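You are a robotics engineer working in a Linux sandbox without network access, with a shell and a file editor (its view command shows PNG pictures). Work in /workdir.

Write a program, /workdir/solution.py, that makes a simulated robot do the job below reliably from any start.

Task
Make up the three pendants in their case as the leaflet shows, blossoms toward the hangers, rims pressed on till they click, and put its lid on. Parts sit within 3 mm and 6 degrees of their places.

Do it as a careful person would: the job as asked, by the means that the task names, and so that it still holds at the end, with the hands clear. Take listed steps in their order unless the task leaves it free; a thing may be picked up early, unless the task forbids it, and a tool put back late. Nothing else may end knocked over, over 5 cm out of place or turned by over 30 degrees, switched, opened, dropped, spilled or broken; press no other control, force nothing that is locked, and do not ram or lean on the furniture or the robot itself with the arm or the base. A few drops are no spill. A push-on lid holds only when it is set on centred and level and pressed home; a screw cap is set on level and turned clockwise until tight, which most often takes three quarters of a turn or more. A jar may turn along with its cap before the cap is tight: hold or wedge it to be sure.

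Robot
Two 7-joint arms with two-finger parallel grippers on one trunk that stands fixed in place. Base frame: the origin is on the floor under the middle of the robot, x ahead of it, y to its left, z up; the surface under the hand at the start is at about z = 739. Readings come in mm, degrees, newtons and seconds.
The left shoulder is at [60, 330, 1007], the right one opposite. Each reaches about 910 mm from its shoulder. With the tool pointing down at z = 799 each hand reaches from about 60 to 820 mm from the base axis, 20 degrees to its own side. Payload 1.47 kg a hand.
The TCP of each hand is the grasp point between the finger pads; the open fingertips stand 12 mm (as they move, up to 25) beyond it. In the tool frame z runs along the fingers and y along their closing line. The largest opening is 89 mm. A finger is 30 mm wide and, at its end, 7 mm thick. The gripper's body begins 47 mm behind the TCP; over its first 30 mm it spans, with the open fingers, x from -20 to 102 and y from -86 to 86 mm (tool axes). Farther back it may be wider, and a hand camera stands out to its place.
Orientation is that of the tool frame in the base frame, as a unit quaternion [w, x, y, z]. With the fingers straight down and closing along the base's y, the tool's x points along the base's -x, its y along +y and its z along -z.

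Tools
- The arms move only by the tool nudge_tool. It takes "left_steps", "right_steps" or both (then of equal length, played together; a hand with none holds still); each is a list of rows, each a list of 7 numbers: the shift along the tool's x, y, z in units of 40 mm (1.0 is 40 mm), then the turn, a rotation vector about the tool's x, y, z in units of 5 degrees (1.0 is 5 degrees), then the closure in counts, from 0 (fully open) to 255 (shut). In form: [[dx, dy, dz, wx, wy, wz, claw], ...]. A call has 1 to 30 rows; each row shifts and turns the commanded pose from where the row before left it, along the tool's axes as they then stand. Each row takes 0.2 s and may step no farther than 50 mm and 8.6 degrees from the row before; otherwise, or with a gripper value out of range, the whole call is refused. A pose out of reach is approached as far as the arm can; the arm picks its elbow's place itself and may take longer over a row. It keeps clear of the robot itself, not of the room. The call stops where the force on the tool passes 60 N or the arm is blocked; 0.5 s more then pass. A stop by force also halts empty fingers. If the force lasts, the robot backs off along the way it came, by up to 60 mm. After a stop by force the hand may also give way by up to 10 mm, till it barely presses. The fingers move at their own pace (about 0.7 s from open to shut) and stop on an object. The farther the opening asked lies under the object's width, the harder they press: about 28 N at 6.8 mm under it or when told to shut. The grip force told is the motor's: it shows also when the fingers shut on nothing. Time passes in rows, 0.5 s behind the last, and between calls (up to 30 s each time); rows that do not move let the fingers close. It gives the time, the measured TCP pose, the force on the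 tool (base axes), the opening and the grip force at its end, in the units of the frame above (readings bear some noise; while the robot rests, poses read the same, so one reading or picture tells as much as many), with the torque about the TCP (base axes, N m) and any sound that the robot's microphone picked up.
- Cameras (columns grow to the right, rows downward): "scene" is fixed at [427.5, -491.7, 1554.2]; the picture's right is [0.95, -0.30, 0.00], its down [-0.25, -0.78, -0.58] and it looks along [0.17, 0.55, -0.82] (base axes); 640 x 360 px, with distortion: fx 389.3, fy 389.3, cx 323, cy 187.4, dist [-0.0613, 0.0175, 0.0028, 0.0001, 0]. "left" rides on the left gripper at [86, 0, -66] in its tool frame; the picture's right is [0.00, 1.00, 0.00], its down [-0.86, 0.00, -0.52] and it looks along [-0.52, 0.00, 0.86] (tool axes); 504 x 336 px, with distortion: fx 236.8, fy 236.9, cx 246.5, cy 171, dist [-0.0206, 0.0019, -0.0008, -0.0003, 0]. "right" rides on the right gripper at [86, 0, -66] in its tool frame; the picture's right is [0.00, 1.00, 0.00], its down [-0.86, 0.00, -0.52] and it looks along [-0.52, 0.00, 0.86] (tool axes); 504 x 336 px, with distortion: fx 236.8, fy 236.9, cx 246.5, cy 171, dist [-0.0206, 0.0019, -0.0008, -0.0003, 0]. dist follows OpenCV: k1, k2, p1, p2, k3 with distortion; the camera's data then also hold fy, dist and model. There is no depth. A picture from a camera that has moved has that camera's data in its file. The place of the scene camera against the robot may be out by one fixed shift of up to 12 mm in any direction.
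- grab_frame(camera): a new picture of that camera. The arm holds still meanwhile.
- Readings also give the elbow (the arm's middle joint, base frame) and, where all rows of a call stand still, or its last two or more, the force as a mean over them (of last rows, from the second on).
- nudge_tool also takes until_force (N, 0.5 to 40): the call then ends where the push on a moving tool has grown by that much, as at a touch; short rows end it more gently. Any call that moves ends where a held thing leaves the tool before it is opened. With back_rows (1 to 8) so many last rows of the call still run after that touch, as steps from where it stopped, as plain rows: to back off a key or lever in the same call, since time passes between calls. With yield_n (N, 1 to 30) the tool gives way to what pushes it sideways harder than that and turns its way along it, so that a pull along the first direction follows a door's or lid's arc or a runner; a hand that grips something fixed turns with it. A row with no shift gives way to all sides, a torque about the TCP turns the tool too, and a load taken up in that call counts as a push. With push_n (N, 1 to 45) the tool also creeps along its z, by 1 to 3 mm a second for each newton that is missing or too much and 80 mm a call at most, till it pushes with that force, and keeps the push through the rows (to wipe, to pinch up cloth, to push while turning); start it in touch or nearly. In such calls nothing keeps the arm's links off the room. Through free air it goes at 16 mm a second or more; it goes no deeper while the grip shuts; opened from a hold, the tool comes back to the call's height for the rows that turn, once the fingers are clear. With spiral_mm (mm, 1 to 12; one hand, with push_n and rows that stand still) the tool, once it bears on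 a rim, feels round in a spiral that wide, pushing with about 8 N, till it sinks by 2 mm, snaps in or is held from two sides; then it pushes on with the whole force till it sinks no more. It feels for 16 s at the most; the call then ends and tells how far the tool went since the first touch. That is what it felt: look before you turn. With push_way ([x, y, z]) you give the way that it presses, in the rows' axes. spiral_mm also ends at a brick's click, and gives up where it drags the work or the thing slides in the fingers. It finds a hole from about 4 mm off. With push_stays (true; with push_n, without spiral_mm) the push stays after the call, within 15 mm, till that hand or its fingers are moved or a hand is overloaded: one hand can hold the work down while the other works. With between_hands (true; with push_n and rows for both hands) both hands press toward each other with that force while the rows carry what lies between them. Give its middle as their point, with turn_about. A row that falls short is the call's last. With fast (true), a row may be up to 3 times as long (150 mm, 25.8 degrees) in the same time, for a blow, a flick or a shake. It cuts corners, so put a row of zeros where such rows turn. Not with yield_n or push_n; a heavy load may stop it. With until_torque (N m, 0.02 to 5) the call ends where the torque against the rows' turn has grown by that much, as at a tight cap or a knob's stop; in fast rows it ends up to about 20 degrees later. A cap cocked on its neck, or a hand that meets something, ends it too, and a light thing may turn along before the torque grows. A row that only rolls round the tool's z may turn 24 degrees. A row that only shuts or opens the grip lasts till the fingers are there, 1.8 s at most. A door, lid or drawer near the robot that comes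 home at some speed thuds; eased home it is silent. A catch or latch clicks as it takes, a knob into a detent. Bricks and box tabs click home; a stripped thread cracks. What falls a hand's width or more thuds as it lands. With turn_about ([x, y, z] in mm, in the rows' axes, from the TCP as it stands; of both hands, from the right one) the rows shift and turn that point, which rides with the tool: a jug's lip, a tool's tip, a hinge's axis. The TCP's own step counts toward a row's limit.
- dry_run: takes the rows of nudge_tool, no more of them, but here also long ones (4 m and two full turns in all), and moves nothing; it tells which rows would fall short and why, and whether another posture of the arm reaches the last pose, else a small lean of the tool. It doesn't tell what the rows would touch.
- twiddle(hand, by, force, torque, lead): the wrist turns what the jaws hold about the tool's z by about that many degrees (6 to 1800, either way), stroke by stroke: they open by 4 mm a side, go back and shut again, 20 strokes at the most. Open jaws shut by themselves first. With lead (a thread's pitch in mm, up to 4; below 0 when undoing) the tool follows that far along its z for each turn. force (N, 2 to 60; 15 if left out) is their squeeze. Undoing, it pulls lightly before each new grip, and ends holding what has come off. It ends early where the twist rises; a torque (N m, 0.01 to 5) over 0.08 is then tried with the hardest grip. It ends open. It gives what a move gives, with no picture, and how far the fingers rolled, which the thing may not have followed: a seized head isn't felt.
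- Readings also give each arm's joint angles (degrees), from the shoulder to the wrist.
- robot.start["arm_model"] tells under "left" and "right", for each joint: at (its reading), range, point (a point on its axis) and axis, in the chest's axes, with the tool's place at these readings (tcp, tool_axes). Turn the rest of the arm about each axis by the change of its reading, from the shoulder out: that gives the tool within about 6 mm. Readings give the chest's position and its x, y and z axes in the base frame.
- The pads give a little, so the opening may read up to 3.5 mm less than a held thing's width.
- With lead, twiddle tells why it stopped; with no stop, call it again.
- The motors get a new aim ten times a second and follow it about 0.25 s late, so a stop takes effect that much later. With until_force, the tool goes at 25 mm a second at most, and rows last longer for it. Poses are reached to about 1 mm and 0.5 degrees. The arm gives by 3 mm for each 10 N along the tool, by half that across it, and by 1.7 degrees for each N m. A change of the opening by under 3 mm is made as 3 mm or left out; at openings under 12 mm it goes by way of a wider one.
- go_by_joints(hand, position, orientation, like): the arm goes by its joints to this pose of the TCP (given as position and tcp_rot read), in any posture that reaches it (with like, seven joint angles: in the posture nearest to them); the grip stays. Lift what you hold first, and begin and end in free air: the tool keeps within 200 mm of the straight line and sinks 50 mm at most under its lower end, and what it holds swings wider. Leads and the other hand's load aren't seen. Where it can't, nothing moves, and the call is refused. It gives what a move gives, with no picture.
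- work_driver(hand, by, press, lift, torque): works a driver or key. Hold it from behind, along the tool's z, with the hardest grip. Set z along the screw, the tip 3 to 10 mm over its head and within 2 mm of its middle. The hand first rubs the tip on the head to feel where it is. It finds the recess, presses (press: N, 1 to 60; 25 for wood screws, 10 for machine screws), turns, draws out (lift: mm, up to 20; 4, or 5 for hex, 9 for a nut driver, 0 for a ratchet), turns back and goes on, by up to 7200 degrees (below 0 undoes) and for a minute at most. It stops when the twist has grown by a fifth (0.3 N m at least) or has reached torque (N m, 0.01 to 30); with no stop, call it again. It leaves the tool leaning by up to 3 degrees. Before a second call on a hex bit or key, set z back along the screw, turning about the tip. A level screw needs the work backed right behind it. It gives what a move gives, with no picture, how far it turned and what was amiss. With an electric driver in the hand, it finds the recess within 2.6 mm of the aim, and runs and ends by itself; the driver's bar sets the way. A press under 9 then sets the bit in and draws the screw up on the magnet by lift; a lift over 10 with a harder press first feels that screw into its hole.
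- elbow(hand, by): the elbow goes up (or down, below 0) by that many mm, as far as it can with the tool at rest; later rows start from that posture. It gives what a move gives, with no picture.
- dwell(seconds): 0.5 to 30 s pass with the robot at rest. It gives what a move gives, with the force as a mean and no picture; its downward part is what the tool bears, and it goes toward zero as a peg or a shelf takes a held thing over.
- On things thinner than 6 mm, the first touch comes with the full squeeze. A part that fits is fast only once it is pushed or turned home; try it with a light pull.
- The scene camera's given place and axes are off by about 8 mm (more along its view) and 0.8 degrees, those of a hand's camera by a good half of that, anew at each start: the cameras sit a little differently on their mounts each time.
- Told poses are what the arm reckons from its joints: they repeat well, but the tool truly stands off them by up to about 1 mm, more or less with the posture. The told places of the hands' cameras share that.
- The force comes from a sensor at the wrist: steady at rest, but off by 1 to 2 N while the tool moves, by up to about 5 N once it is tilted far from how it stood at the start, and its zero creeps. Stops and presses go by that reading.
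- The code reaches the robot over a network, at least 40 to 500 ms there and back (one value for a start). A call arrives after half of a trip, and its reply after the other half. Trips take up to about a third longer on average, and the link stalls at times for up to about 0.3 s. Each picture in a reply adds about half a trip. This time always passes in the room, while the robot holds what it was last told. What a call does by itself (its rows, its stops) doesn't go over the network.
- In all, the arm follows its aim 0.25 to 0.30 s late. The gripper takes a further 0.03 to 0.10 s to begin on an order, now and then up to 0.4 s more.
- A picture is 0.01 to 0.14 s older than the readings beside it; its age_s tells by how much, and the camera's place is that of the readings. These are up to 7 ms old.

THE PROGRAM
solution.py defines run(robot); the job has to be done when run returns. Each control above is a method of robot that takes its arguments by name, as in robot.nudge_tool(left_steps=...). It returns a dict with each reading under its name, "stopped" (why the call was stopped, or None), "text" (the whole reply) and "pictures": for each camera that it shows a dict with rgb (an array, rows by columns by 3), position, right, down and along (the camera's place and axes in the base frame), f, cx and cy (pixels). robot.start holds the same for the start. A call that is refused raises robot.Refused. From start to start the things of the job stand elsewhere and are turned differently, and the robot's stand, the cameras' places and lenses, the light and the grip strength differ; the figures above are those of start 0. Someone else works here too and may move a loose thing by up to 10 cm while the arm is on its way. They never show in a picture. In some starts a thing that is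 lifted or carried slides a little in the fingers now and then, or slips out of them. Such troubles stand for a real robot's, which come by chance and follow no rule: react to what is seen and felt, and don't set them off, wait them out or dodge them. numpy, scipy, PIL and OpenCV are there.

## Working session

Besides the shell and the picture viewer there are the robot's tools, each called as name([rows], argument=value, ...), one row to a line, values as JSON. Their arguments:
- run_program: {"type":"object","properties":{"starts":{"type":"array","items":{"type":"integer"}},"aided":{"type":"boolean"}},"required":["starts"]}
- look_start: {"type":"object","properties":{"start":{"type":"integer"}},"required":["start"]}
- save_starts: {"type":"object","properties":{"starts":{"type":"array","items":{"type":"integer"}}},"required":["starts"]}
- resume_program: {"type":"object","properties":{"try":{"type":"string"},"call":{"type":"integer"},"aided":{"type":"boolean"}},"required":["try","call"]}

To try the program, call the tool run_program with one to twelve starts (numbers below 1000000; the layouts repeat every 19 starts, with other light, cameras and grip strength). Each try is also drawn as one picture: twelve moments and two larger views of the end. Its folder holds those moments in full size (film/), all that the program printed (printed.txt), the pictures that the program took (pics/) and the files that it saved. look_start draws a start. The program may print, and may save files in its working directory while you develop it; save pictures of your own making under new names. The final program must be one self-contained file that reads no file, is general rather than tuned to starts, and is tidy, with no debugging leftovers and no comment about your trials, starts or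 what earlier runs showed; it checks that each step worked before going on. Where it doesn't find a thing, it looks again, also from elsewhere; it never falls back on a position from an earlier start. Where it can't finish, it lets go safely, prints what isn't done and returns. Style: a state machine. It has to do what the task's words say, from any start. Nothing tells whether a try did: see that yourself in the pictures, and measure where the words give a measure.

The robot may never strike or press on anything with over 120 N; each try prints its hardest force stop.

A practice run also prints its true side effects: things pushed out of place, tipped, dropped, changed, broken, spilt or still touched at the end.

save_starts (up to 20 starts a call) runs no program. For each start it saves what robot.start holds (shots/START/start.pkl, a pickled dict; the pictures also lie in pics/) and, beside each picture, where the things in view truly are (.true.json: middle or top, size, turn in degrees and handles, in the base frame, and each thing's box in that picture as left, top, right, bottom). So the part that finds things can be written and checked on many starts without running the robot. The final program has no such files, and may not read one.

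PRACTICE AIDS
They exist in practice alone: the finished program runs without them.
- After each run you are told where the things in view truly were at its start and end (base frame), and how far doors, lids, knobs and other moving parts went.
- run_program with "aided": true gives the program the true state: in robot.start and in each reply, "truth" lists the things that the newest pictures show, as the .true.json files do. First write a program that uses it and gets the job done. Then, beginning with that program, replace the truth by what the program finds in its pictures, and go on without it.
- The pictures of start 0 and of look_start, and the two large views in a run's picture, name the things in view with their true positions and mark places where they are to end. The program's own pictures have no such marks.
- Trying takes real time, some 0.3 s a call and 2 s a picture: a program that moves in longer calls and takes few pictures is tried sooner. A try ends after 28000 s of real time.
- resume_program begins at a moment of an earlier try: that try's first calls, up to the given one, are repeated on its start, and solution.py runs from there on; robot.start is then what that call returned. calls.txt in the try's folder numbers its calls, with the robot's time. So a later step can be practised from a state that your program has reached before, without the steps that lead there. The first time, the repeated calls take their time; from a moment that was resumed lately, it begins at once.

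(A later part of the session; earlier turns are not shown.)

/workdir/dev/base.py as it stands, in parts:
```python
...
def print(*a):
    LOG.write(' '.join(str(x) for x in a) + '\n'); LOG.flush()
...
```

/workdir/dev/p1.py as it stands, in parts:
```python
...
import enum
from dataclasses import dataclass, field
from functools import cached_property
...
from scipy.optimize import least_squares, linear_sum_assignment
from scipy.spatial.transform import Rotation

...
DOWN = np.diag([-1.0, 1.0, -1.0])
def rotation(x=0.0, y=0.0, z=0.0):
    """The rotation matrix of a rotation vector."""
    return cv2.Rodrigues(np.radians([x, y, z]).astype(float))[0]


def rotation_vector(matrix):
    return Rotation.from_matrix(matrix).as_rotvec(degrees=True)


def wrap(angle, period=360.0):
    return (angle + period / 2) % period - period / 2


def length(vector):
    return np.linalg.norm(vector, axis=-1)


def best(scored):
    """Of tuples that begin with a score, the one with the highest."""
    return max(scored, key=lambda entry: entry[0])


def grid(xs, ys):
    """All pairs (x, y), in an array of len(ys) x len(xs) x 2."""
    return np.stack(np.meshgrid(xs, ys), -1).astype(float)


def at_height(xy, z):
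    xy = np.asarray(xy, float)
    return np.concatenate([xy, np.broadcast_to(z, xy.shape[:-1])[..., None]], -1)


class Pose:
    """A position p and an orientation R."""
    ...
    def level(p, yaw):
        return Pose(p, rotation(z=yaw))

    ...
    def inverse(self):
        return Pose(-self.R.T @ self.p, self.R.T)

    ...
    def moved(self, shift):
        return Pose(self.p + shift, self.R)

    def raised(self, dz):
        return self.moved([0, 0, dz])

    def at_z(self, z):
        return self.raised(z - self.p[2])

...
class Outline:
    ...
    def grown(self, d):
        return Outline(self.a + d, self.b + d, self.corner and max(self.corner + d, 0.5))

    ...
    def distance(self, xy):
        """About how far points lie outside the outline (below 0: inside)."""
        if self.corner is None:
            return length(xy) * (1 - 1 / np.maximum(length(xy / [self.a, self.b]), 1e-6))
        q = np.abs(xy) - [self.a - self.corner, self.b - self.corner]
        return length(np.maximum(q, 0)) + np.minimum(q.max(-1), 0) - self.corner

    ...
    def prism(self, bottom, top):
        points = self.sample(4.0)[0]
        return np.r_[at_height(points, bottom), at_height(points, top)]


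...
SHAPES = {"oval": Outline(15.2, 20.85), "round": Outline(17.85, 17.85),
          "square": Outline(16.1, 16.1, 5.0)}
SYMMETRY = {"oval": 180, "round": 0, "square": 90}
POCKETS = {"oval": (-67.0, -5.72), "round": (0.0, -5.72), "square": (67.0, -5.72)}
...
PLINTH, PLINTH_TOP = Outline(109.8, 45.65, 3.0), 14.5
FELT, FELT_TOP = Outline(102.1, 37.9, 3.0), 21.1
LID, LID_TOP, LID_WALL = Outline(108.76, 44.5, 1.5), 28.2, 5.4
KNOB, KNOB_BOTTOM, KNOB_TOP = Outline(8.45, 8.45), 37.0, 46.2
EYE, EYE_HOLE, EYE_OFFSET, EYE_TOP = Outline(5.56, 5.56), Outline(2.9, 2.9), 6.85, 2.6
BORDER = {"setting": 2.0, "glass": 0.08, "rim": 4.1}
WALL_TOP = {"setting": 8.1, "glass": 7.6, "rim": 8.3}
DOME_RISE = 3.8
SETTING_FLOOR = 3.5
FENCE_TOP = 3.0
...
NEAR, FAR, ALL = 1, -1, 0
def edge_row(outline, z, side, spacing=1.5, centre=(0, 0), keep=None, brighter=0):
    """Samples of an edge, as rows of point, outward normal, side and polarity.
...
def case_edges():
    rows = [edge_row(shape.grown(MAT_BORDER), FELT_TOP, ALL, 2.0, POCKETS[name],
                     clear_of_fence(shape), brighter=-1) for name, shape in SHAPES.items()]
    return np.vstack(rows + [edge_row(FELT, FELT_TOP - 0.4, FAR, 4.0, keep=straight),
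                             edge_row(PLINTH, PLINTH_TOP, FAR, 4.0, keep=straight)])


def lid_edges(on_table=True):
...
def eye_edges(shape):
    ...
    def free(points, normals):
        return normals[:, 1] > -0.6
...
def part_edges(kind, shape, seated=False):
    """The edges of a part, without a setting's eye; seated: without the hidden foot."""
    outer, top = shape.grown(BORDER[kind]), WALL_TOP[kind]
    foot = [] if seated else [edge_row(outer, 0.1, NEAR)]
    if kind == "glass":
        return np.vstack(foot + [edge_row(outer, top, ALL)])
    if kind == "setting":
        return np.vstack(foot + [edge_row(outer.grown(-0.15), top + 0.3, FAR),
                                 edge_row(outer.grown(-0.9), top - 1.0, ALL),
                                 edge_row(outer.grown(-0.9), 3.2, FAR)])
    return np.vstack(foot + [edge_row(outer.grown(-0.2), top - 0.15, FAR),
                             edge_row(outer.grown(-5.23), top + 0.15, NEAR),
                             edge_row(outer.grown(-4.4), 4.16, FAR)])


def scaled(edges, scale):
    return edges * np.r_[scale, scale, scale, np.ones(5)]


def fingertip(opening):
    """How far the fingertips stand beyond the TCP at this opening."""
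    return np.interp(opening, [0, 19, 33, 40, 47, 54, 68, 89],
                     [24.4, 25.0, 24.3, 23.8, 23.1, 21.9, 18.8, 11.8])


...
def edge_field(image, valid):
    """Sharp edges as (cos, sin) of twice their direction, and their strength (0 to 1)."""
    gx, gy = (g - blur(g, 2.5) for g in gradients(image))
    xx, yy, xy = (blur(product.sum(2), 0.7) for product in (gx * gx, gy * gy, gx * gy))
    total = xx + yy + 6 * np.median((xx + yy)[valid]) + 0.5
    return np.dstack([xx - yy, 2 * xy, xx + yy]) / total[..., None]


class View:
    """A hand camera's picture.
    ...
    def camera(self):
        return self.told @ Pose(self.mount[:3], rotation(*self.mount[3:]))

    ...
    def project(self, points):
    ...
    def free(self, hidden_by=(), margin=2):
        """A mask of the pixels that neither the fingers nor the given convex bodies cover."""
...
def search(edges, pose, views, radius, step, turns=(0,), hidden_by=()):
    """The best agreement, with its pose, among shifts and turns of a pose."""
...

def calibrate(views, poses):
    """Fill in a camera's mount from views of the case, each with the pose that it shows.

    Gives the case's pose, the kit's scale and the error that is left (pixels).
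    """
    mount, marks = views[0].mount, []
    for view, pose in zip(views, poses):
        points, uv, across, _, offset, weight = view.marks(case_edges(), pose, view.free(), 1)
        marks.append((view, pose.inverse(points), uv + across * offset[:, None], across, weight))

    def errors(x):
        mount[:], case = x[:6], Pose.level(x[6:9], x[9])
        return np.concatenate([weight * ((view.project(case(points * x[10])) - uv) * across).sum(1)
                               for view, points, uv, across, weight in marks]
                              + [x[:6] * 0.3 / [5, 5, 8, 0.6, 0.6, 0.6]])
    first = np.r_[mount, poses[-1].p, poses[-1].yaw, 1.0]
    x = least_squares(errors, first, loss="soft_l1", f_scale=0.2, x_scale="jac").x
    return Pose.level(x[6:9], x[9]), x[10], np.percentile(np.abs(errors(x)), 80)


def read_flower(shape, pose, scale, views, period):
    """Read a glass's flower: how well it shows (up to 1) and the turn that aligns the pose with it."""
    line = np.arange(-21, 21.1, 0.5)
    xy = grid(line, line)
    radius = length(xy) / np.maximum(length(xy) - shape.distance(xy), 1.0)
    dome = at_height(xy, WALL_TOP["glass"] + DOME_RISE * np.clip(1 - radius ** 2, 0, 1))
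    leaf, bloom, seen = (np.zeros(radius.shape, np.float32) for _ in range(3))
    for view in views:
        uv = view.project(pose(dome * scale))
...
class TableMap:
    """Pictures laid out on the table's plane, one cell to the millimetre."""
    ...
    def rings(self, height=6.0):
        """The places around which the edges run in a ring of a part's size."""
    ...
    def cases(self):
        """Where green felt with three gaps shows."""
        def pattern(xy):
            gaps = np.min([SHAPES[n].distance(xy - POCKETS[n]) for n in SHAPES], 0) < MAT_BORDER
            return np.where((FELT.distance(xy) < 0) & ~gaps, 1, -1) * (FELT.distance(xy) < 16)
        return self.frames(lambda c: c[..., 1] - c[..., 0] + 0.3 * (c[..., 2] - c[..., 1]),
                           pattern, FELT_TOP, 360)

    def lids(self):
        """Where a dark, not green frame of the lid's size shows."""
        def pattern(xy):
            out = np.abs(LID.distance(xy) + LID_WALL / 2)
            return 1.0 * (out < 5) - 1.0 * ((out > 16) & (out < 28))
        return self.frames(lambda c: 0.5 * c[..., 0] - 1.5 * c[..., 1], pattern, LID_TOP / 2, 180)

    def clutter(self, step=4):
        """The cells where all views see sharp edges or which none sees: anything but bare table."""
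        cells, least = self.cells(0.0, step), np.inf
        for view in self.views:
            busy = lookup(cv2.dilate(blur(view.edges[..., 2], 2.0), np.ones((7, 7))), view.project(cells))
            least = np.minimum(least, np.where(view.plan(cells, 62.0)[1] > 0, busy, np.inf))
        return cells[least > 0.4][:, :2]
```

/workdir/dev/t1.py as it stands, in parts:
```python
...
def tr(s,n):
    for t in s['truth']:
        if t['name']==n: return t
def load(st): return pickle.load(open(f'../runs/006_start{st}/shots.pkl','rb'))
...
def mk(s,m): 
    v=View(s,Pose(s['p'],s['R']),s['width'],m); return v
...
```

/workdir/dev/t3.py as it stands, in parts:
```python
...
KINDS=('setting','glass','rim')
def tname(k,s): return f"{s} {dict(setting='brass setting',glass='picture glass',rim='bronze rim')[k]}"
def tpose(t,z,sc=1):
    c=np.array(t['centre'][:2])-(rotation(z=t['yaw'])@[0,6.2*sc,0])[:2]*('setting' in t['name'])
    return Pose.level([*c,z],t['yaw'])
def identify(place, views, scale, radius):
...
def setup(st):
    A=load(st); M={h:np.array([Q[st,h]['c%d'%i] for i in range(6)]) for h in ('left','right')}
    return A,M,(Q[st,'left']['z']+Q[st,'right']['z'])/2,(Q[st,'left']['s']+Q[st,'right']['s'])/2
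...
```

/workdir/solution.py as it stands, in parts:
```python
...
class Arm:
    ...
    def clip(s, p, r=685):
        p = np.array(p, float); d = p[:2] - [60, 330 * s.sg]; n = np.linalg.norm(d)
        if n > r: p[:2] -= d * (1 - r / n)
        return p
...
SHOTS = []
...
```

View /workdir/view/a.png

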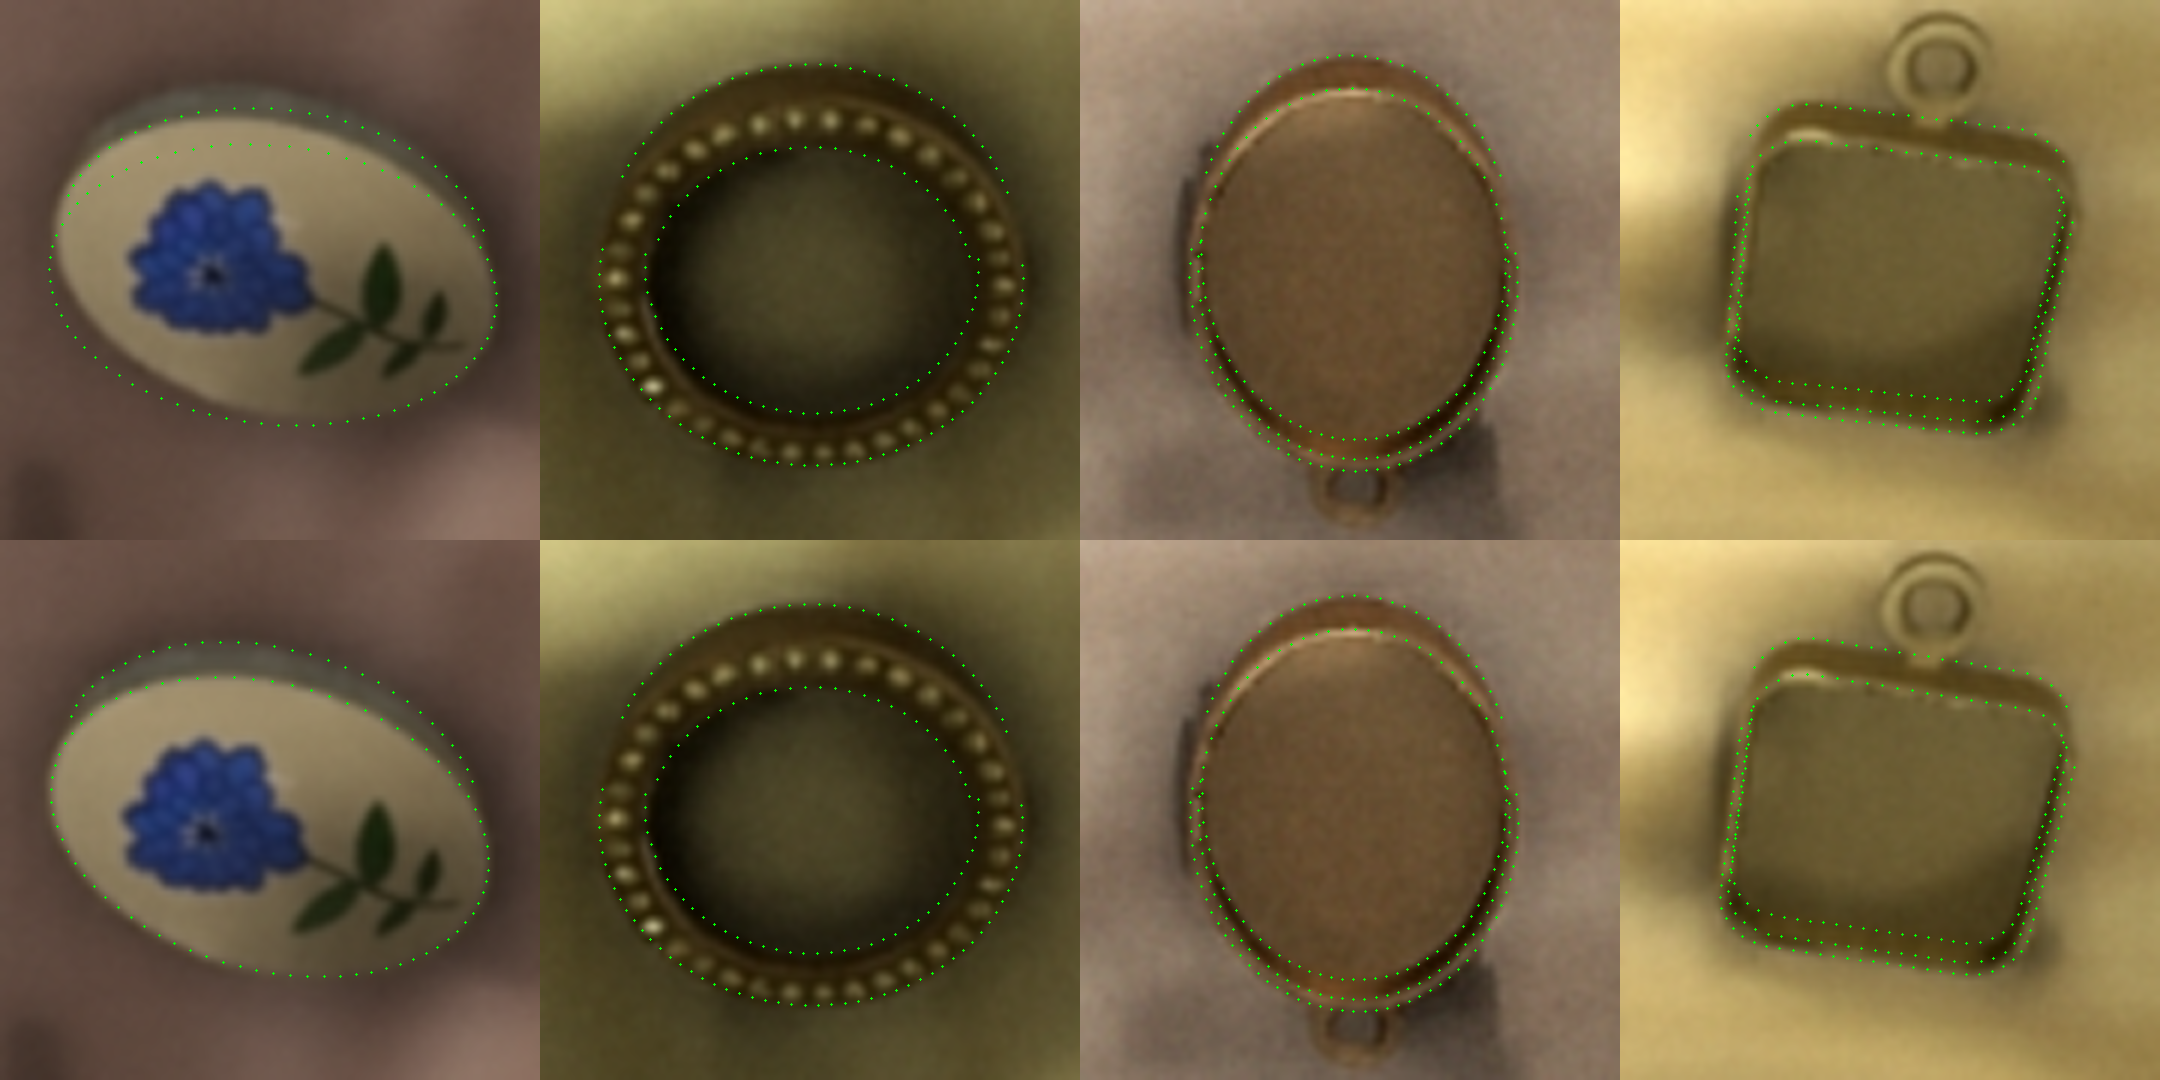

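```bash
cd /workdir/dev; python - <<'E'
s=open('p1.py').read()
s=s.replace("    total = xx + yy + 6 * np.median((xx + yy)[valid]) + 0.5\n","    total = cv2.dilate(xx + yy, np.ones((3, 3))) + 6 * np.median((xx + yy)[valid]) + 0.5\n")
s=s.replace("return np.vstack(foot + [edge_row(outer, top, ALL)])","return np.vstack(foot + [edge_row(outer, top, ALL, brighter=-1)])")
open('p1.py','w').write(s)
E
cat > t7.py <<'E'
from t3 import *
rng=np.random.default_rng(0)
import collections
R=collections.defaultdict(list)
for st in (0,4,5,14):
    A,M,z,sc=setup(st)
    for i,s in enumerate(A):
        lab=[(k,n) for k in KINDS for n in SHAPES if tname(k,n)==s['tag']]
        if not lab or not tr(s,s['tag']) or (st,i) in ((5,25),(14,23),(5,23)): continue
        lab=lab[0]
        tp=tpose(tr(s,s['tag']),z,sc); v=mk(s,M[s['hand']])
        f=identify(tp.p+[*rng.uniform(-2,2,2),0],[v],sc,4)
        a,cue,p,turn=f[lab]; e=length(p.p-tp.p); ey=wrap(p.yaw+turn-tp.yaw,360 if lab[0]!='rim' else SYMMETRY[lab[1]] or 1)
        other=max(v[0] for k,v in f.items() if k[0]==lab[0] and k!=lab)
        okind=max(v[0] for k,v in f.items() if k[0]!=lab[0])
        R[lab].append((a,a-other,a-okind,cue,e,abs(ey)))
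for k,v in sorted(R.items()):
    v=np.array(v); print(k,'min',np.round(v.min(0)[:4],2),'mean',np.round(v.mean(0),2),'max',np.round(v.max(0)[4:],1))
E
python t7.py; python t2.py | grep -v '^ ' | cut -c1-250
```

```text
('glass', 'oval') min [0.54 0.18 0.14 0.67] mean [0.58 0.27 0.18 0.91 0.61 0.29] max [1.  0.7]
('glass', 'round') min [0.48 0.16 0.13 0.96] mean [0.58 0.24 0.19 0.99 0.56 0.21] max [0.8 0.5]
('glass', 'square') min [0.53 0.26 0.15 1.  ] mean [0.58 0.3  0.2  1.   0.41 0.26] max [0.7 0.4]
('rim', 'oval') min [0.31 0.15 0.02 0.  ] mean [0.38 0.19 0.08 0.   0.58 0.84] max [0.9 1.7]
('rim', 'round') min [0.27 0.09 0.01 0.  ] mean [0.36 0.15 0.1  0.   0.61 0.  ] max [1.1 0. ]
('rim', 'square') min [0.35 0.11 0.01 0.  ] mean [0.41 0.19 0.09 0.   0.76 0.37] max [1.5 0.7]
('setting', 'oval') min [ 0.44  0.04 -0.05  0.12] mean [ 0.49  0.16 -0.03  0.34  0.75  1.39] max [1.8 5.1]
('setting', 'round') min [ 0.41  0.14 -0.07  0.23] mean [ 0.46  0.15 -0.02  0.4   0.67  1.5 ] max [1.2 3. ]
('setting', 'square') min [ 0.41  0.13 -0.08  0.17] mean [ 0.47  0.18 -0.04  0.36  0.57  0.77] max [1.2 3.4]
0 [(np.float64(0.59), [596.0, 14.0], -88), (np.float64(0.37), [587.0, 20.0], 92), (np.float64(0.28), [460.0, 504.0], -174), (np.float64(0.28), [474.0, 533.0], 6), (np.float64(0.28), [522.0, 586.0], 5), (np.float64(0.27), [520.0, 586.0], -176), (np.fl
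left [583.25 -45.98 738.49] -89.31 0.9983 0.34 [  0.     2.08 -12.17  -0.16   0.29   0.37] 0.37668609619140625
right [582.95 -45.2  738.95] -89.5 0.9933 0.3 [ 1.67 -1.68 -7.27  0.07  0.17 -0.24] 0.1500563621520996
4 [(np.float64(0.26), [630.0, 455.0], -6), (np.float64(0.24), [625.0, 438.0], 175), (np.float64(0.7), [603.0, -46.0], -94), (np.float64(0.51), [599.0, -42.0], 86), (np.float64(0.07), [637.0, 356.0], -169), (np.float64(0.09), [638.0, 365.0], 4), (np.f
left [596.16 -38.45 740.12] -93.45 0.979 0.2 [  2.77  -1.02 -10.01  -0.22   0.52  -0.24] 0.22402405738830566
right [595.88 -37.09 739.2 ] -93.23 0.9832 0.28 [ 2.85  1.09 -1.9   0.38 -0.16 -0.03] 0.5249059200286865
5 [(np.float64(0.65), [629.0, 48.0], -90), (np.float64(0.48), [629.0, 49.0], 89), (np.float64(0.28), [632.0, 112.0], -92), (np.float64(0.25), [629.0, 111.0], 90), (np.float64(0.31), [628.0, -5.0], -91), (np.float64(0.24), [628.0, -6.0], 89), (np.floa
left [625.58  47.51 735.28] -90.83 1.0133 0.32 [ 1.26 -0.73 -4.    0.21 -0.42  0.3 ] 0.11456179618835449
right [624.8   47.91 735.27] -90.69 1.0101 0.34 [-2.33  5.85  0.76 -0.01 -0.49  0.06] 0.21497821807861328
14 [(np.float64(0.24), [652.0, 492.0], -4), (np.float64(0.2), [665.0, 511.0], 176), (np.float64(0.66), [587.0, -36.0], -94), (np.float64(0.47), [588.0, -36.0], 86), (np.float64(0.23), [584.0, -100.0], -91), (np.float64(0.16), [589.0, -100.0], 88), (n
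left [592.77 -26.66 738.44] -93.8 1.0387 0.28 [ 0.41  4.61  2.01  0.39 -0.25  0.16] 0.12850284576416016
right [592.07 -27.16 738.75] -93.78 1.0383 0.35 [ 2.5  -1.92  4.9   0.46  0.64 -0.42] 0.16249299049377441
```

```bash
cd /workdir/dev; python - <<'E'
s=open('p1.py').read()
a=s.index('def calibrate('); b=s.index('def read_flower')
s=s[:a]+'''def calibrate(series):
    """Fill in the cameras' mounts from a series of (view, pose of the case in it) for each.

    Gives the table's height, the kit's scale and the largest error that is left (pixels).
    """
    marks = [[] for _ in series]
    for rows, sightings in zip(marks, series):
        for view, pose in sightings:
            points, uv, across, _, offset, weight = view.marks(case_edges(), pose, view.free(), 1)
            rows.append((view, pose.inverse(points), uv + across * offset[:, None], across, weight))

    def errors(x):
        found = []
        for rows, own in zip(marks, x[2:].reshape(-1, 9)):
            case = Pose.level([*own[6:8], x[0]], own[8])
            for view, points, uv, across, weight in rows:
                view.mount[:] = own[:6]
                found.append(weight * ((view.project(case(points * x[1])) - uv) * across).sum(1))
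        return found

    def residuals(x):
        mounts = x[2:].reshape(-1, 9)[:, :6] / [5, 5, 8, 0.6, 0.6, 0.6]
        return np.concatenate(errors(x) + [0.3 * mounts.ravel()])
    last = [sightings[-1] for sightings in series]
    first = np.concatenate([[last[0][1].p[2], 1.0]]
                           + [np.r_[view.mount, pose.p[:2], pose.yaw] for view, pose in last])
    x = least_squares(residuals, first, loss="soft_l1", f_scale=0.2, x_scale="jac").x
    return x[0], x[1], max(np.percentile(np.abs(error), 70) for error in errors(x))


'''+s[b:]
s=s.replace("from scipy.spatial.transform import Rotation","from scipy.spatial import cKDTree\nfrom scipy.spatial.transform import Rotation")
s=s.replace("from dataclasses import dataclass, field","from dataclasses import dataclass")
open('p1.py','w').write(s)
E
cat > p2.py <<'E'


# ---------------------------------------------------------------------- arms

class Setback(Exception):
    """A step did not go as expected."""


class Arm:
    """One arm with its gripper and camera.

    Rows are steps from the commanded pose, which is not told: aim is its estimate.
    """
    WRIST_BACK, WRIST_OFFSET, SPAN = 247.0, 76.0, 634.0
    FULLY_OPEN = 88.8

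    def __init__(self, robot, name, readings):
        self.robot, self.name, self.readings = robot, name, readings
        self.side = 1 if name == "left" else -1
        self.shoulder = np.add(readings["chest position"], readings["arm_model"][name]["point"][0])
        self.mount = np.zeros(6)
        self.claw = self.counts(self.opening)
        self.aim = self.pose

    @property
    def pose(self):
        w, x, y, z = self.readings[self.name + "_tcp_rot"]
        return Pose(self.readings[self.name + "_position"], Rotation.from_quat([x, y, z, w]).as_matrix())

    @property
    def opening(self):
        return self.readings[self.name + "_grip_width"]

    @property
    def joints(self):
        return np.array(self.readings[self.name + "_joint angles"])

    def counts(self, opening):
        return int(np.clip(round(255 * (1 - opening / self.FULLY_OPEN)), 0, 255))

    def bearing(self, point):
        x, y = point[:2] - self.shoulder[:2]
        return np.degrees(np.arctan2(y, x))

    def outward(self, point):
        """The yaw at which the wrist is in the middle of its range: camera away from the shoulder."""
        return self.bearing(point) + 180

    def roll(self, pose):
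        return wrap(pose.yaw - self.outward(pose([0, 0, -self.WRIST_BACK])))

    def overreach(self, pose):
        """How much too far from the shoulder a pose lies (below 0: in reach)."""
        x, y, z = pose.inverse(self.shoulder)
        return np.hypot(z + self.WRIST_BACK, np.hypot(x, y) - self.WRIST_OFFSET) - self.SPAN

    def in_reach(self, pose):
        """The pose, drawn toward the shoulder as far as needed."""
        inward = rotation(z=self.bearing(pose.p)) @ [-1, 0, 0]
        for _ in range(3):
            pose = pose.moved(inward * max(self.overreach(pose), 0))
        return pose

    def line(self, start, end, step):
        """Poses along a straight line, on which the wrist turns the way round that its range allows."""
        turn = wrap(end.yaw - start.yaw)
        swing = wrap(self.bearing(end.p) - self.bearing(start.p)) + self.roll(end) - self.roll(start)
        turn += 360 * round((swing - turn) / 360)
        first, last = (rotation_vector(rotation(z=-p.yaw) @ p.R @ DOWN) for p in (start, end))
        count = int(max(length(end.p - start.p) / step, np.hypot(turn, length(last - first)) / 7)) + 1
        return [Pose(start.p + k * (end.p - start.p),
                     rotation(z=start.yaw + k * turn) @ rotation(*first + k * (last - first)) @ DOWN)
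                for k in np.arange(1, count + 1) / count]

    def play(self, poses, **options):
        """One call along the poses. Gives why it was stopped, or None."""
        steps = [a.inverse @ b for a, b in zip([self.aim] + poses, poses)]
        rows = [[*(s.p / 40).tolist(), *(rotation_vector(s.R) / 5).tolist(), self.claw] for s in steps]
        self.readings.update(self.robot.nudge_tool(**{self.name + "_steps": rows}, **options))
        stopped, pose = self.readings["stopped"], self.pose
        aim = poses[-1].at_z(pose.p[2]) if stopped or options else poses[-1]
        shift, turn = pose.p - aim.p, rotation_vector(pose.R @ aim.R.T)
        share = 0.25 if length(shift) < 1.5 and length(turn) < 0.7 else 1.0
        self.aim = Pose(aim.p + share * shift, rotation(*share * turn) @ aim.R)
        return stopped

    def move(self, *goals, step=40.0):
        """Through free air, by way of the goals."""
        poses = []
        for start, end in zip((self.aim,) + goals, goals):
            poses += self.line(start, end, step)
        poses += poses[-1:] * 2
        while poses:
            stretch, poses = poses[:30], poses[30:]
            stopped = self.play(stretch)
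            miss = self.aim.inverse @ stretch[-1]
            if stopped or length(miss.p) > 8 or length(rotation_vector(miss.R)) > 4:
                raise Setback(f"the {self.name} arm did not get there ({stopped or 'fell short'})")
            if poses:
                poses = self.line(self.aim, poses[0], step) + poses[1:]

    def swing(self, goal):
        """By the joints, into the plain elbow-up posture. For an empty hand high over the table."""
        x, y, z = goal([0, 0, -self.WRIST_BACK]) - self.shoulder
        bend = np.clip(np.hypot(np.hypot(x, y) - self.WRIST_OFFSET, z) / 650, 0, 1)
        like = [-self.side * self.bearing(goal.p), 60 * bend - 20, 0, 190 - 130 * bend, 0, 50,
                self.side * self.roll(goal)]
        self.readings.update(self.robot.go_by_joints(
            hand=self.name, position=goal.p.tolist(), like=[float(angle) for angle in like],
            orientation=np.roll(Rotation.from_matrix(goal.R).as_quat(), 1).tolist()))
        self.aim = self.pose
        if length(self.aim.p - goal.p) > 10:
            raise Setback(f"the {self.name} arm did not swing there")

    def settle(self, goal, tolerance=0.35):
        """Work off the level error that the joints' coarse steps leave."""
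        for _ in range(3):
            error = at_height((goal.p - self.pose.p)[:2], 0)
            if length(error) < tolerance:
                return
            self.play([self.aim.moved(error * 0.7)] * 2)

    def grip(self, opening):
        self.claw = self.counts(opening)
        self.play([self.aim] * 2)

    def touch(self, lowest, force=4.0):
        """Sink until the push has grown by force, to this height at the most. Tells if it touched."""
        count = int(np.clip(self.aim.p[2] - lowest + 1, 1, 30))
        heights = np.linspace(self.aim.p[2], lowest, count + 1)[1:]
        return bool(self.play([self.aim.at_z(z) for z in heights], until_force=force))

    def push(self, force, rows=6, **options):
        """Press straight down; gives what was heard."""
        way = (self.aim.R.T @ [0, 0, -1]).tolist()
        self.play([self.aim] * rows, push_n=force, push_way=way, **options)
        return self.readings["text"]

    def look(self):
        picture = self.robot.grab_frame(camera=self.name)["pictures"][self.name]
        return View(picture, self.pose, self.opening, self.mount)


def hand_points(opening):
    """Points on the fingers, the camera and the gripper's body, in the tool frame."""
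    y, z = opening / 2, fingertip(opening)
    finger = [(y, z), (y + 7, z), (y + 8, z - 12), (y + 14, z - 24), (y + 22, z - 42), (y + 42, z - 60)]
    return np.array([[x, sign * b, c] for x in (-15, -5, 5, 15) for sign in (1, -1) for b, c in finger]
                    + [[x, b, -47] for x in (72, 102) for b in (-17, 17)]
                    + [[x, b, -85] for x in (-55, 40) for b in (-55, 0, 55)], float)


def lowest_tip(tool, opening):
    return tool(hand_points(opening)[:48])[:, 2].min()
E
cat > p3.py <<'E'


# ----------------------------------------------------------------- the table

@dataclass
class Thing:
    """A part or the lid. pose is None while it is not known where it lies."""
    kind: str
    form: str = ""
    pose: Pose = None
    done: bool = False

    def __str__(self):
        return f"{self.form} {self.kind}".strip()

    @property
    def outline(self):
        return LID if self.kind == "lid" else SHAPES[self.form].grown(BORDER[self.kind])

    @property
    def handle(self):
        """The outline that the fingers take."""
        return KNOB if self.kind == "lid" else self.outline

    @property
    def top(self):
        return {"lid": LID_TOP, "glass": WALL_TOP["glass"] + DOME_RISE}.get(self.kind, 8.6)

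    @property
    def period(self):
        """The turn after which its outline is the same again; 0 if it always is."""
        return SYMMETRY.get(self.form, 180)

    def edges(self, seated=False):
        if self.kind == "lid":
            return lid_edges(not seated)
        own = part_edges(self.kind, SHAPES[self.form], seated)
        return np.vstack([own, eye_edges(SHAPES[self.form])]) if self.kind == "setting" else own


class Table:
    """What is known of the table and the things on it."""
    SEAT = {"setting": FELT_TOP, "glass": FELT_TOP + SETTING_FLOOR, "rim": FELT_TOP + 3.9,
            "lid": PLINTH_TOP}

    def __init__(self, z):
        self.z, self.scale, self.case, self.clutter = z, 1.0, None, None
        self.lid = Thing("lid")
        self.parts = [Thing(kind, form) for kind in ("setting", "glass", "rim") for form in SHAPES]
        self.things = self.parts + [self.lid]

    def seat(self, thing):
        x, y = POCKETS.get(thing.form, (0, 0))
        return self.case @ Pose(np.array([x, y, self.SEAT[thing.kind]]) * self.scale)

    def edges(self, thing, seated=False):
        return scaled(thing.edges(seated), self.scale)

    def body(self, thing, pose):
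        """Points whose hull encloses the thing."""
        return pose(thing.outline.grown(0.5).prism(0, thing.top) * self.scale)

    def placed_bodies(self):
        return [self.body(part, self.seat(part)) for part in self.parts if part.done]

    def gap(self, points, pose, outline, top=-np.inf):
        """How far points are clear of an upright solid."""
        local = pose.inverse(points) / self.scale
        return np.maximum(outline.distance(local[..., :2]), local[..., 2] - top) * self.scale

    def solids(self, without=()):
        """Pose, outline and height of everything known that stands on the table."""
        found = [] if "case" in without else [(self.case, PLINTH, FELT_TOP + 15)]
        for thing in self.things:
            if thing.pose and not thing.done and not any(thing is other for other in without):
                found.append((thing.pose, thing.outline, thing.top))
                if thing.kind == "lid":
                    found.append((thing.pose, KNOB.grown(4), KNOB_TOP))
                elif thing.kind == "setting":
                    eye = Pose([0, (thing.outline.b + EYE_OFFSET) * self.scale, 0])
                    found.append((thing.pose @ eye, EYE, EYE_TOP))
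        return found

    def ground(self, place):
        """The height on which a thing would lie at this place."""
        for pose, outline, top in ((self.case, FELT, FELT_TOP), (self.lid.pose, LID, LID_TOP)):
            if pose and self.gap(place, pose, outline, np.inf) < 0:
                return self.z + top * self.scale
        return self.z

    def risk(self, points, without=()):
        """A cost for points that come near a known thing or low over unknown ones."""
        cost = sum(max(7 - self.gap(points, *solid).min(), 0) ** 2 / 4 for solid in self.solids(without))
        low = points[points[:, 2] < self.z + 108]
        if len(low):
            cost += np.clip(1 - self.clutter.query(low[:, :2])[0] / 16, 0, 1).max() * 12
        return cost

    def note_clutter(self, cells):
        cells = at_height(cells, self.z)
        gaps = np.min([self.gap(cells, pose, outline, np.inf) - top / 2
                       for pose, outline, top in self.solids()], 0)
        self.clutter = cKDTree(cells[gaps > 14, :2])

    def nearest_views(self, views, point, count=3):
        seeing = [view for view in views if view.plan(point[None, None], 60.0)[1][0, 0] > 0]
        return sorted(seeing, key=lambda view: length(view.camera.p - point))[:count]

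    def read_marks(self, thing, pose, views, hidden_by=()):
        """How well a part's flower or eye shows, and its pose turned to suit."""
        if thing.kind in ("rim", "lid"):
            return 0.0, pose
        read = read_flower if thing.kind == "glass" else read_eye
        score, turn = read(SHAPES[thing.form], pose, self.scale, views, thing.period)
        return score, pose.turned(turn)

    def identify(self, place, views, radius):
        """For each part, how well it explains what lies at a place, and its pose if so."""
        found, shown = [], {"setting": 0.0, "glass": 0.0}
        for part in self.parts:
            edges = scaled(part_edges(part.kind, SHAPES[part.form]), self.scale)
            _, pose = search(edges, Pose(place), views, radius, 0.8, np.arange(0, part.period or 1, 8))
            score, pose = fit(edges, pose, views, (3, 0.3, 0, 10 if part.period else 0), (1.5, 1, 1))
            found.append((score, pose))
        for kind in shown:
            i = max((i for i, part in enumerate(self.parts) if part.kind == kind), key=lambda i: found[i][0])
            shown[kind], pose = self.read_marks(self.parts[i], found[i][1], views)
            found[i] = found[i][0], pose
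        flower, eye = np.clip(shown["glass"] / 0.4, 0, 1), np.clip(shown["setting"] / 0.15 - 0.8, 0, 1)
        trust = {"glass": 0.3 + 0.7 * flower, "setting": (0.8 + 0.3 * eye) * (1 - 0.5 * flower),
                 "rim": (1.2 - 0.4 * eye) * (1 - 0.5 * flower)}
        return [(score * trust[part.kind], pose) for part, (score, pose) in zip(self.parts, found)]

    def find_case(self, views):
        """Tells whether the case was found in a survey's views."""
        found = [(0.0, None)]
        for pose in TableMap(views, self.z).cases():
            outline = pose(FELT.prism(FELT_TOP, FELT_TOP))[None]
            view = max(views, key=lambda v: v.plan(outline, 62.0)[1].sum())
            found += [sight_case(pose.turned(turn), view, 12) for turn in (0, 180)]
        score, pose = best(found)
        if score > 0.4:
            self.case = Pose.level([*pose.p[:2], self.z], pose.yaw)
        return score > 0.4

    def find_things(self, views):
        """Find the lid and the loose parts in a survey's views."""
        chart, found = TableMap(views, self.z), [(0.25, None)]
        for pose in chart.lids():
            near = self.nearest_views(views, pose.p)
            if near and (length(pose.p - self.case.p) > 60 or all(part.done for part in self.parts)):
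                edges = self.edges(self.lid)
                _, pose = search(edges, pose, near, 12, 1.5, np.arange(-5, 5.1, 1))
                found.append(fit(edges, pose, near, (5, 0.5, 0, 3)))
        self.lid.pose = best(found)[1]
        loose = [i for i, part in enumerate(self.parts) if not part.done]
        taken = [self.seat(part).p for part in self.parts if part.done]
        readings = []
        for place in chart.rings()[:len(loose) + 9 if loose else 0]:
            place = at_height(place[:2], self.ground(place))
            near = self.nearest_views(views, place)
            if near and all(length(place - p) > 25 for p in taken):
                readings.append(self.identify(place, near, 6.4))
        for i in loose:
            self.parts[i].pose = None
        scores = np.array([[reading[i][0] for i in loose] for reading in readings])
        for row, column in zip(*linear_sum_assignment(-scores.reshape(len(readings), len(loose)))):
            if scores[row, column] > 0.25:
                self.parts[loose[column]].pose = readings[row][loose[column]][1]
        self.note_clutter(chart.clutter())


# ------------------------------------------------------------------ planning

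@dataclass
class Plan:
    """grip is the tool's pose in the thing's frame; the thing goes to its seat, turned
    by turn, or, if spot is given, first to that pose on the table."""
    arm: Arm
    grip: Pose
    width: float
    turn: float = 0.0
    spot: Pose = None


class Planner:
    """Chooses the arm and the grip."""
    TIP_HEIGHT = 3.2
    SPARE_OPENING = 9.0

    def __init__(self, table, arms):
        self.table, self.arms = table, arms

    def clearance(self, thing, grip):
        """How high over the thing's underside the fingers' lowest corner is to stand."""
        if thing.kind == "lid":
            return LID_TOP * self.table.scale + 2.5
        return self.TIP_HEIGHT if grip.tilt < 8 else 0.8

    def grips(self, thing, tilted):
        """Ways to hold a thing: a cost, the tool's pose in its frame, and the width between the pads."""
        if thing.kind == "setting":
            yaws = [side + off for side in (0, 180) for off in ((0,) if thing.period else (0, -20, 20))]
        else:
            yaws = range(0, 360, {"oval": 90 if tilted else 180, "square": 90}.get(thing.form, 15))
        pitches = (0, -10, 10, -18, 18, 25, 32, 39, 45) if tilted else (0,)
        leans = (0, -3, 3, -6, 6) if tilted and thing.period and thing.kind != "lid" else (0,)
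        for yaw in yaws:
            width = thing.handle.width(yaw + 90) * self.table.scale
            for pitch in pitches:
                for lean in leans:
                    grip = Pose.tool([0, 0, 0], yaw, pitch, lean)
                    edge = np.interp(abs(pitch), [0, 10, 25, 45], [0, 6, 11.5, 15])
                    middle = grip([-np.sign(pitch) * edge, 0, fingertip(width)])
                    lift = self.clearance(thing, grip) - lowest_tip(grip, width)
                    awkward = thing.form == "oval" and yaw % 180 or thing.kind == "setting" and yaw % 180
                    yield (abs(pitch) / 8 + abs(lean) + 2 * bool(awkward),
                           grip.moved(at_height(-middle[:2], lift)), width)

    def cost(self, arm, tool, width, without):
        """What speaks against standing at this pose with the fingers around a thing."""
        overreach, roll = max(arm.overreach(tool), arm.overreach(tool.raised(50))), abs(arm.roll(tool))
        if overreach > 0 or roll > 160:
            return np.inf
        points = tool(hand_points(width + self.SPARE_OPENING))
        low = max(self.table.z + 25 - points[48:, 2].min(), 0)
        return (max(overreach + 30, 0) / 10 + roll / 100 + max(roll - 120, 0) / 8 + low
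                + self.table.risk(points, without))

    def picks(self, thing, pose, tilted):
        for price, grip, width in self.grips(thing, tilted):
            for arm in self.arms:
                cost = price + self.cost(arm, pose @ grip, width, [thing])
                if cost < np.inf:
                    yield cost, Plan(arm, grip, width)

    def direct(self, thing, pose):
        """The cheapest way from this pose straight to the seat, with its cost."""
        turns = range(0, 360, thing.period or 30) if thing.kind in ("rim", "lid") else [0]
        seat, found = self.table.seat(thing), [(-np.inf, None)]
        for cost, plan in sorted(self.picks(thing, pose, thing.kind == "lid"), key=lambda p: p[0]):
            if cost < -best(found)[0]:
                found += [(-cost - self.cost(plan.arm, seat.turned(t) @ plan.grip, plan.width, [thing, "case"]),
                           Plan(plan.arm, plan.grip, plan.width, t)) for t in turns]
        score, plan = best(found)
        return -score, plan

    def free_spots(self, thing):
        """Places on the bare table, the roomiest and handiest first."""
        table = self.table
        spots = at_height(grid(np.arange(380, 660, 20), np.arange(-240, 241, 20)), table.z).reshape(-1, 3)
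        room = np.min([table.gap(spots, pose, outline, np.inf) for pose, outline, _ in table.solids([thing])]
                      + [table.clutter.query(spots[:, :2])[0] + 10], 0) - thing.outline.a
        far = np.max([length(spots - arm.shoulder) for arm in self.arms], 0)
        merit = np.minimum(room, 45) - np.maximum(far - 690, 0) / 4 - length(spots - thing.pose.p) / 100
        return spots[np.argsort(-merit)[:4]]

    def fetch(self, thing):
        """The cheapest way to a spot on the table from which the thing can go to its seat."""
        cost, plan = min(self.picks(thing, thing.pose, True), key=lambda p: p[0], default=(np.inf, None))
        found = [(-np.inf, None)]
        for place in self.free_spots(thing) if plan else ():
            for roll in (0, -35, 35, -70, 70, -105, 105):
                spot = Pose.level(place, plan.arm.outward(place) + roll - plan.grip.yaw)
                more = self.cost(plan.arm, spot @ plan.grip, plan.width, [thing])
                if cost + more < -best(found)[0]:
                    found.append((-cost - more - self.direct(thing, spot)[0],
                                  Plan(plan.arm, plan.grip, plan.width, spot=spot)))
        score, plan = best(found)
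        return -score, plan

    def choose(self, thing):
        cost, plan = self.direct(thing, thing.pose)
        if cost > 20:
            other_cost, other = self.fetch(thing)
            if other_cost + 12 < cost:
                plan = other
        if plan is None:
            raise Setback(f"the {thing} is out of reach")
        return plan
E
cat > p4.py <<'E'


# --------------------------------------------------------- the state machine

class State(enum.Enum):
    SURVEY = enum.auto()
    CALIBRATE = enum.auto()
    FIND = enum.auto()
    CHOOSE = enum.auto()
    LOOK = enum.auto()
    PICK = enum.auto()
    SET_DOWN = enum.auto()
    AIM = enum.auto()
    INSERT = enum.auto()
    PRESS = enum.auto()
    CHECK = enum.auto()
    RECOVER = enum.auto()
    FINISH = enum.auto()
    END = enum.auto()


class Job:
    """Each state is a method of that name, which gives the next state or raises a Setback."""
    MOST_SETBACKS = 14
    LOOK_OPENING = 66.0
    # Where the TCP stands for the survey: x, and y toward the arm's own side.
    SURVEY = ((370, 340), (540, 340), (710, 340), (710, 110), (540, 110), (370, 110))
    # Views for the calibration: wrist roll, pitch, and the case's middle in the tool frame.
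    CALIBRATION = ((0, 0, (20, 0, 130)), (0, 0, (10, 45, 72)), (0, 0, (10, -45, 72)),
                   (0, 28, (0, 0, 100)), (60, 0, (25, 0, 72)), (120, 0, (25, 0, 72)),
                   (120, -22, (10, 0, 80)), (-60, 20, (10, 0, 100)), (-120, 0, (25, 0, 72)),
                   (-120, -22, (10, 0, 80)))
    # How far over its seat a thing first meets what it goes into.
    ENTRY = {"setting": FENCE_TOP, "glass": 4.6, "rim": 4.2, "lid": 6.6}

    def __init__(self, robot):
        self.robot, readings = robot, dict(robot.start)
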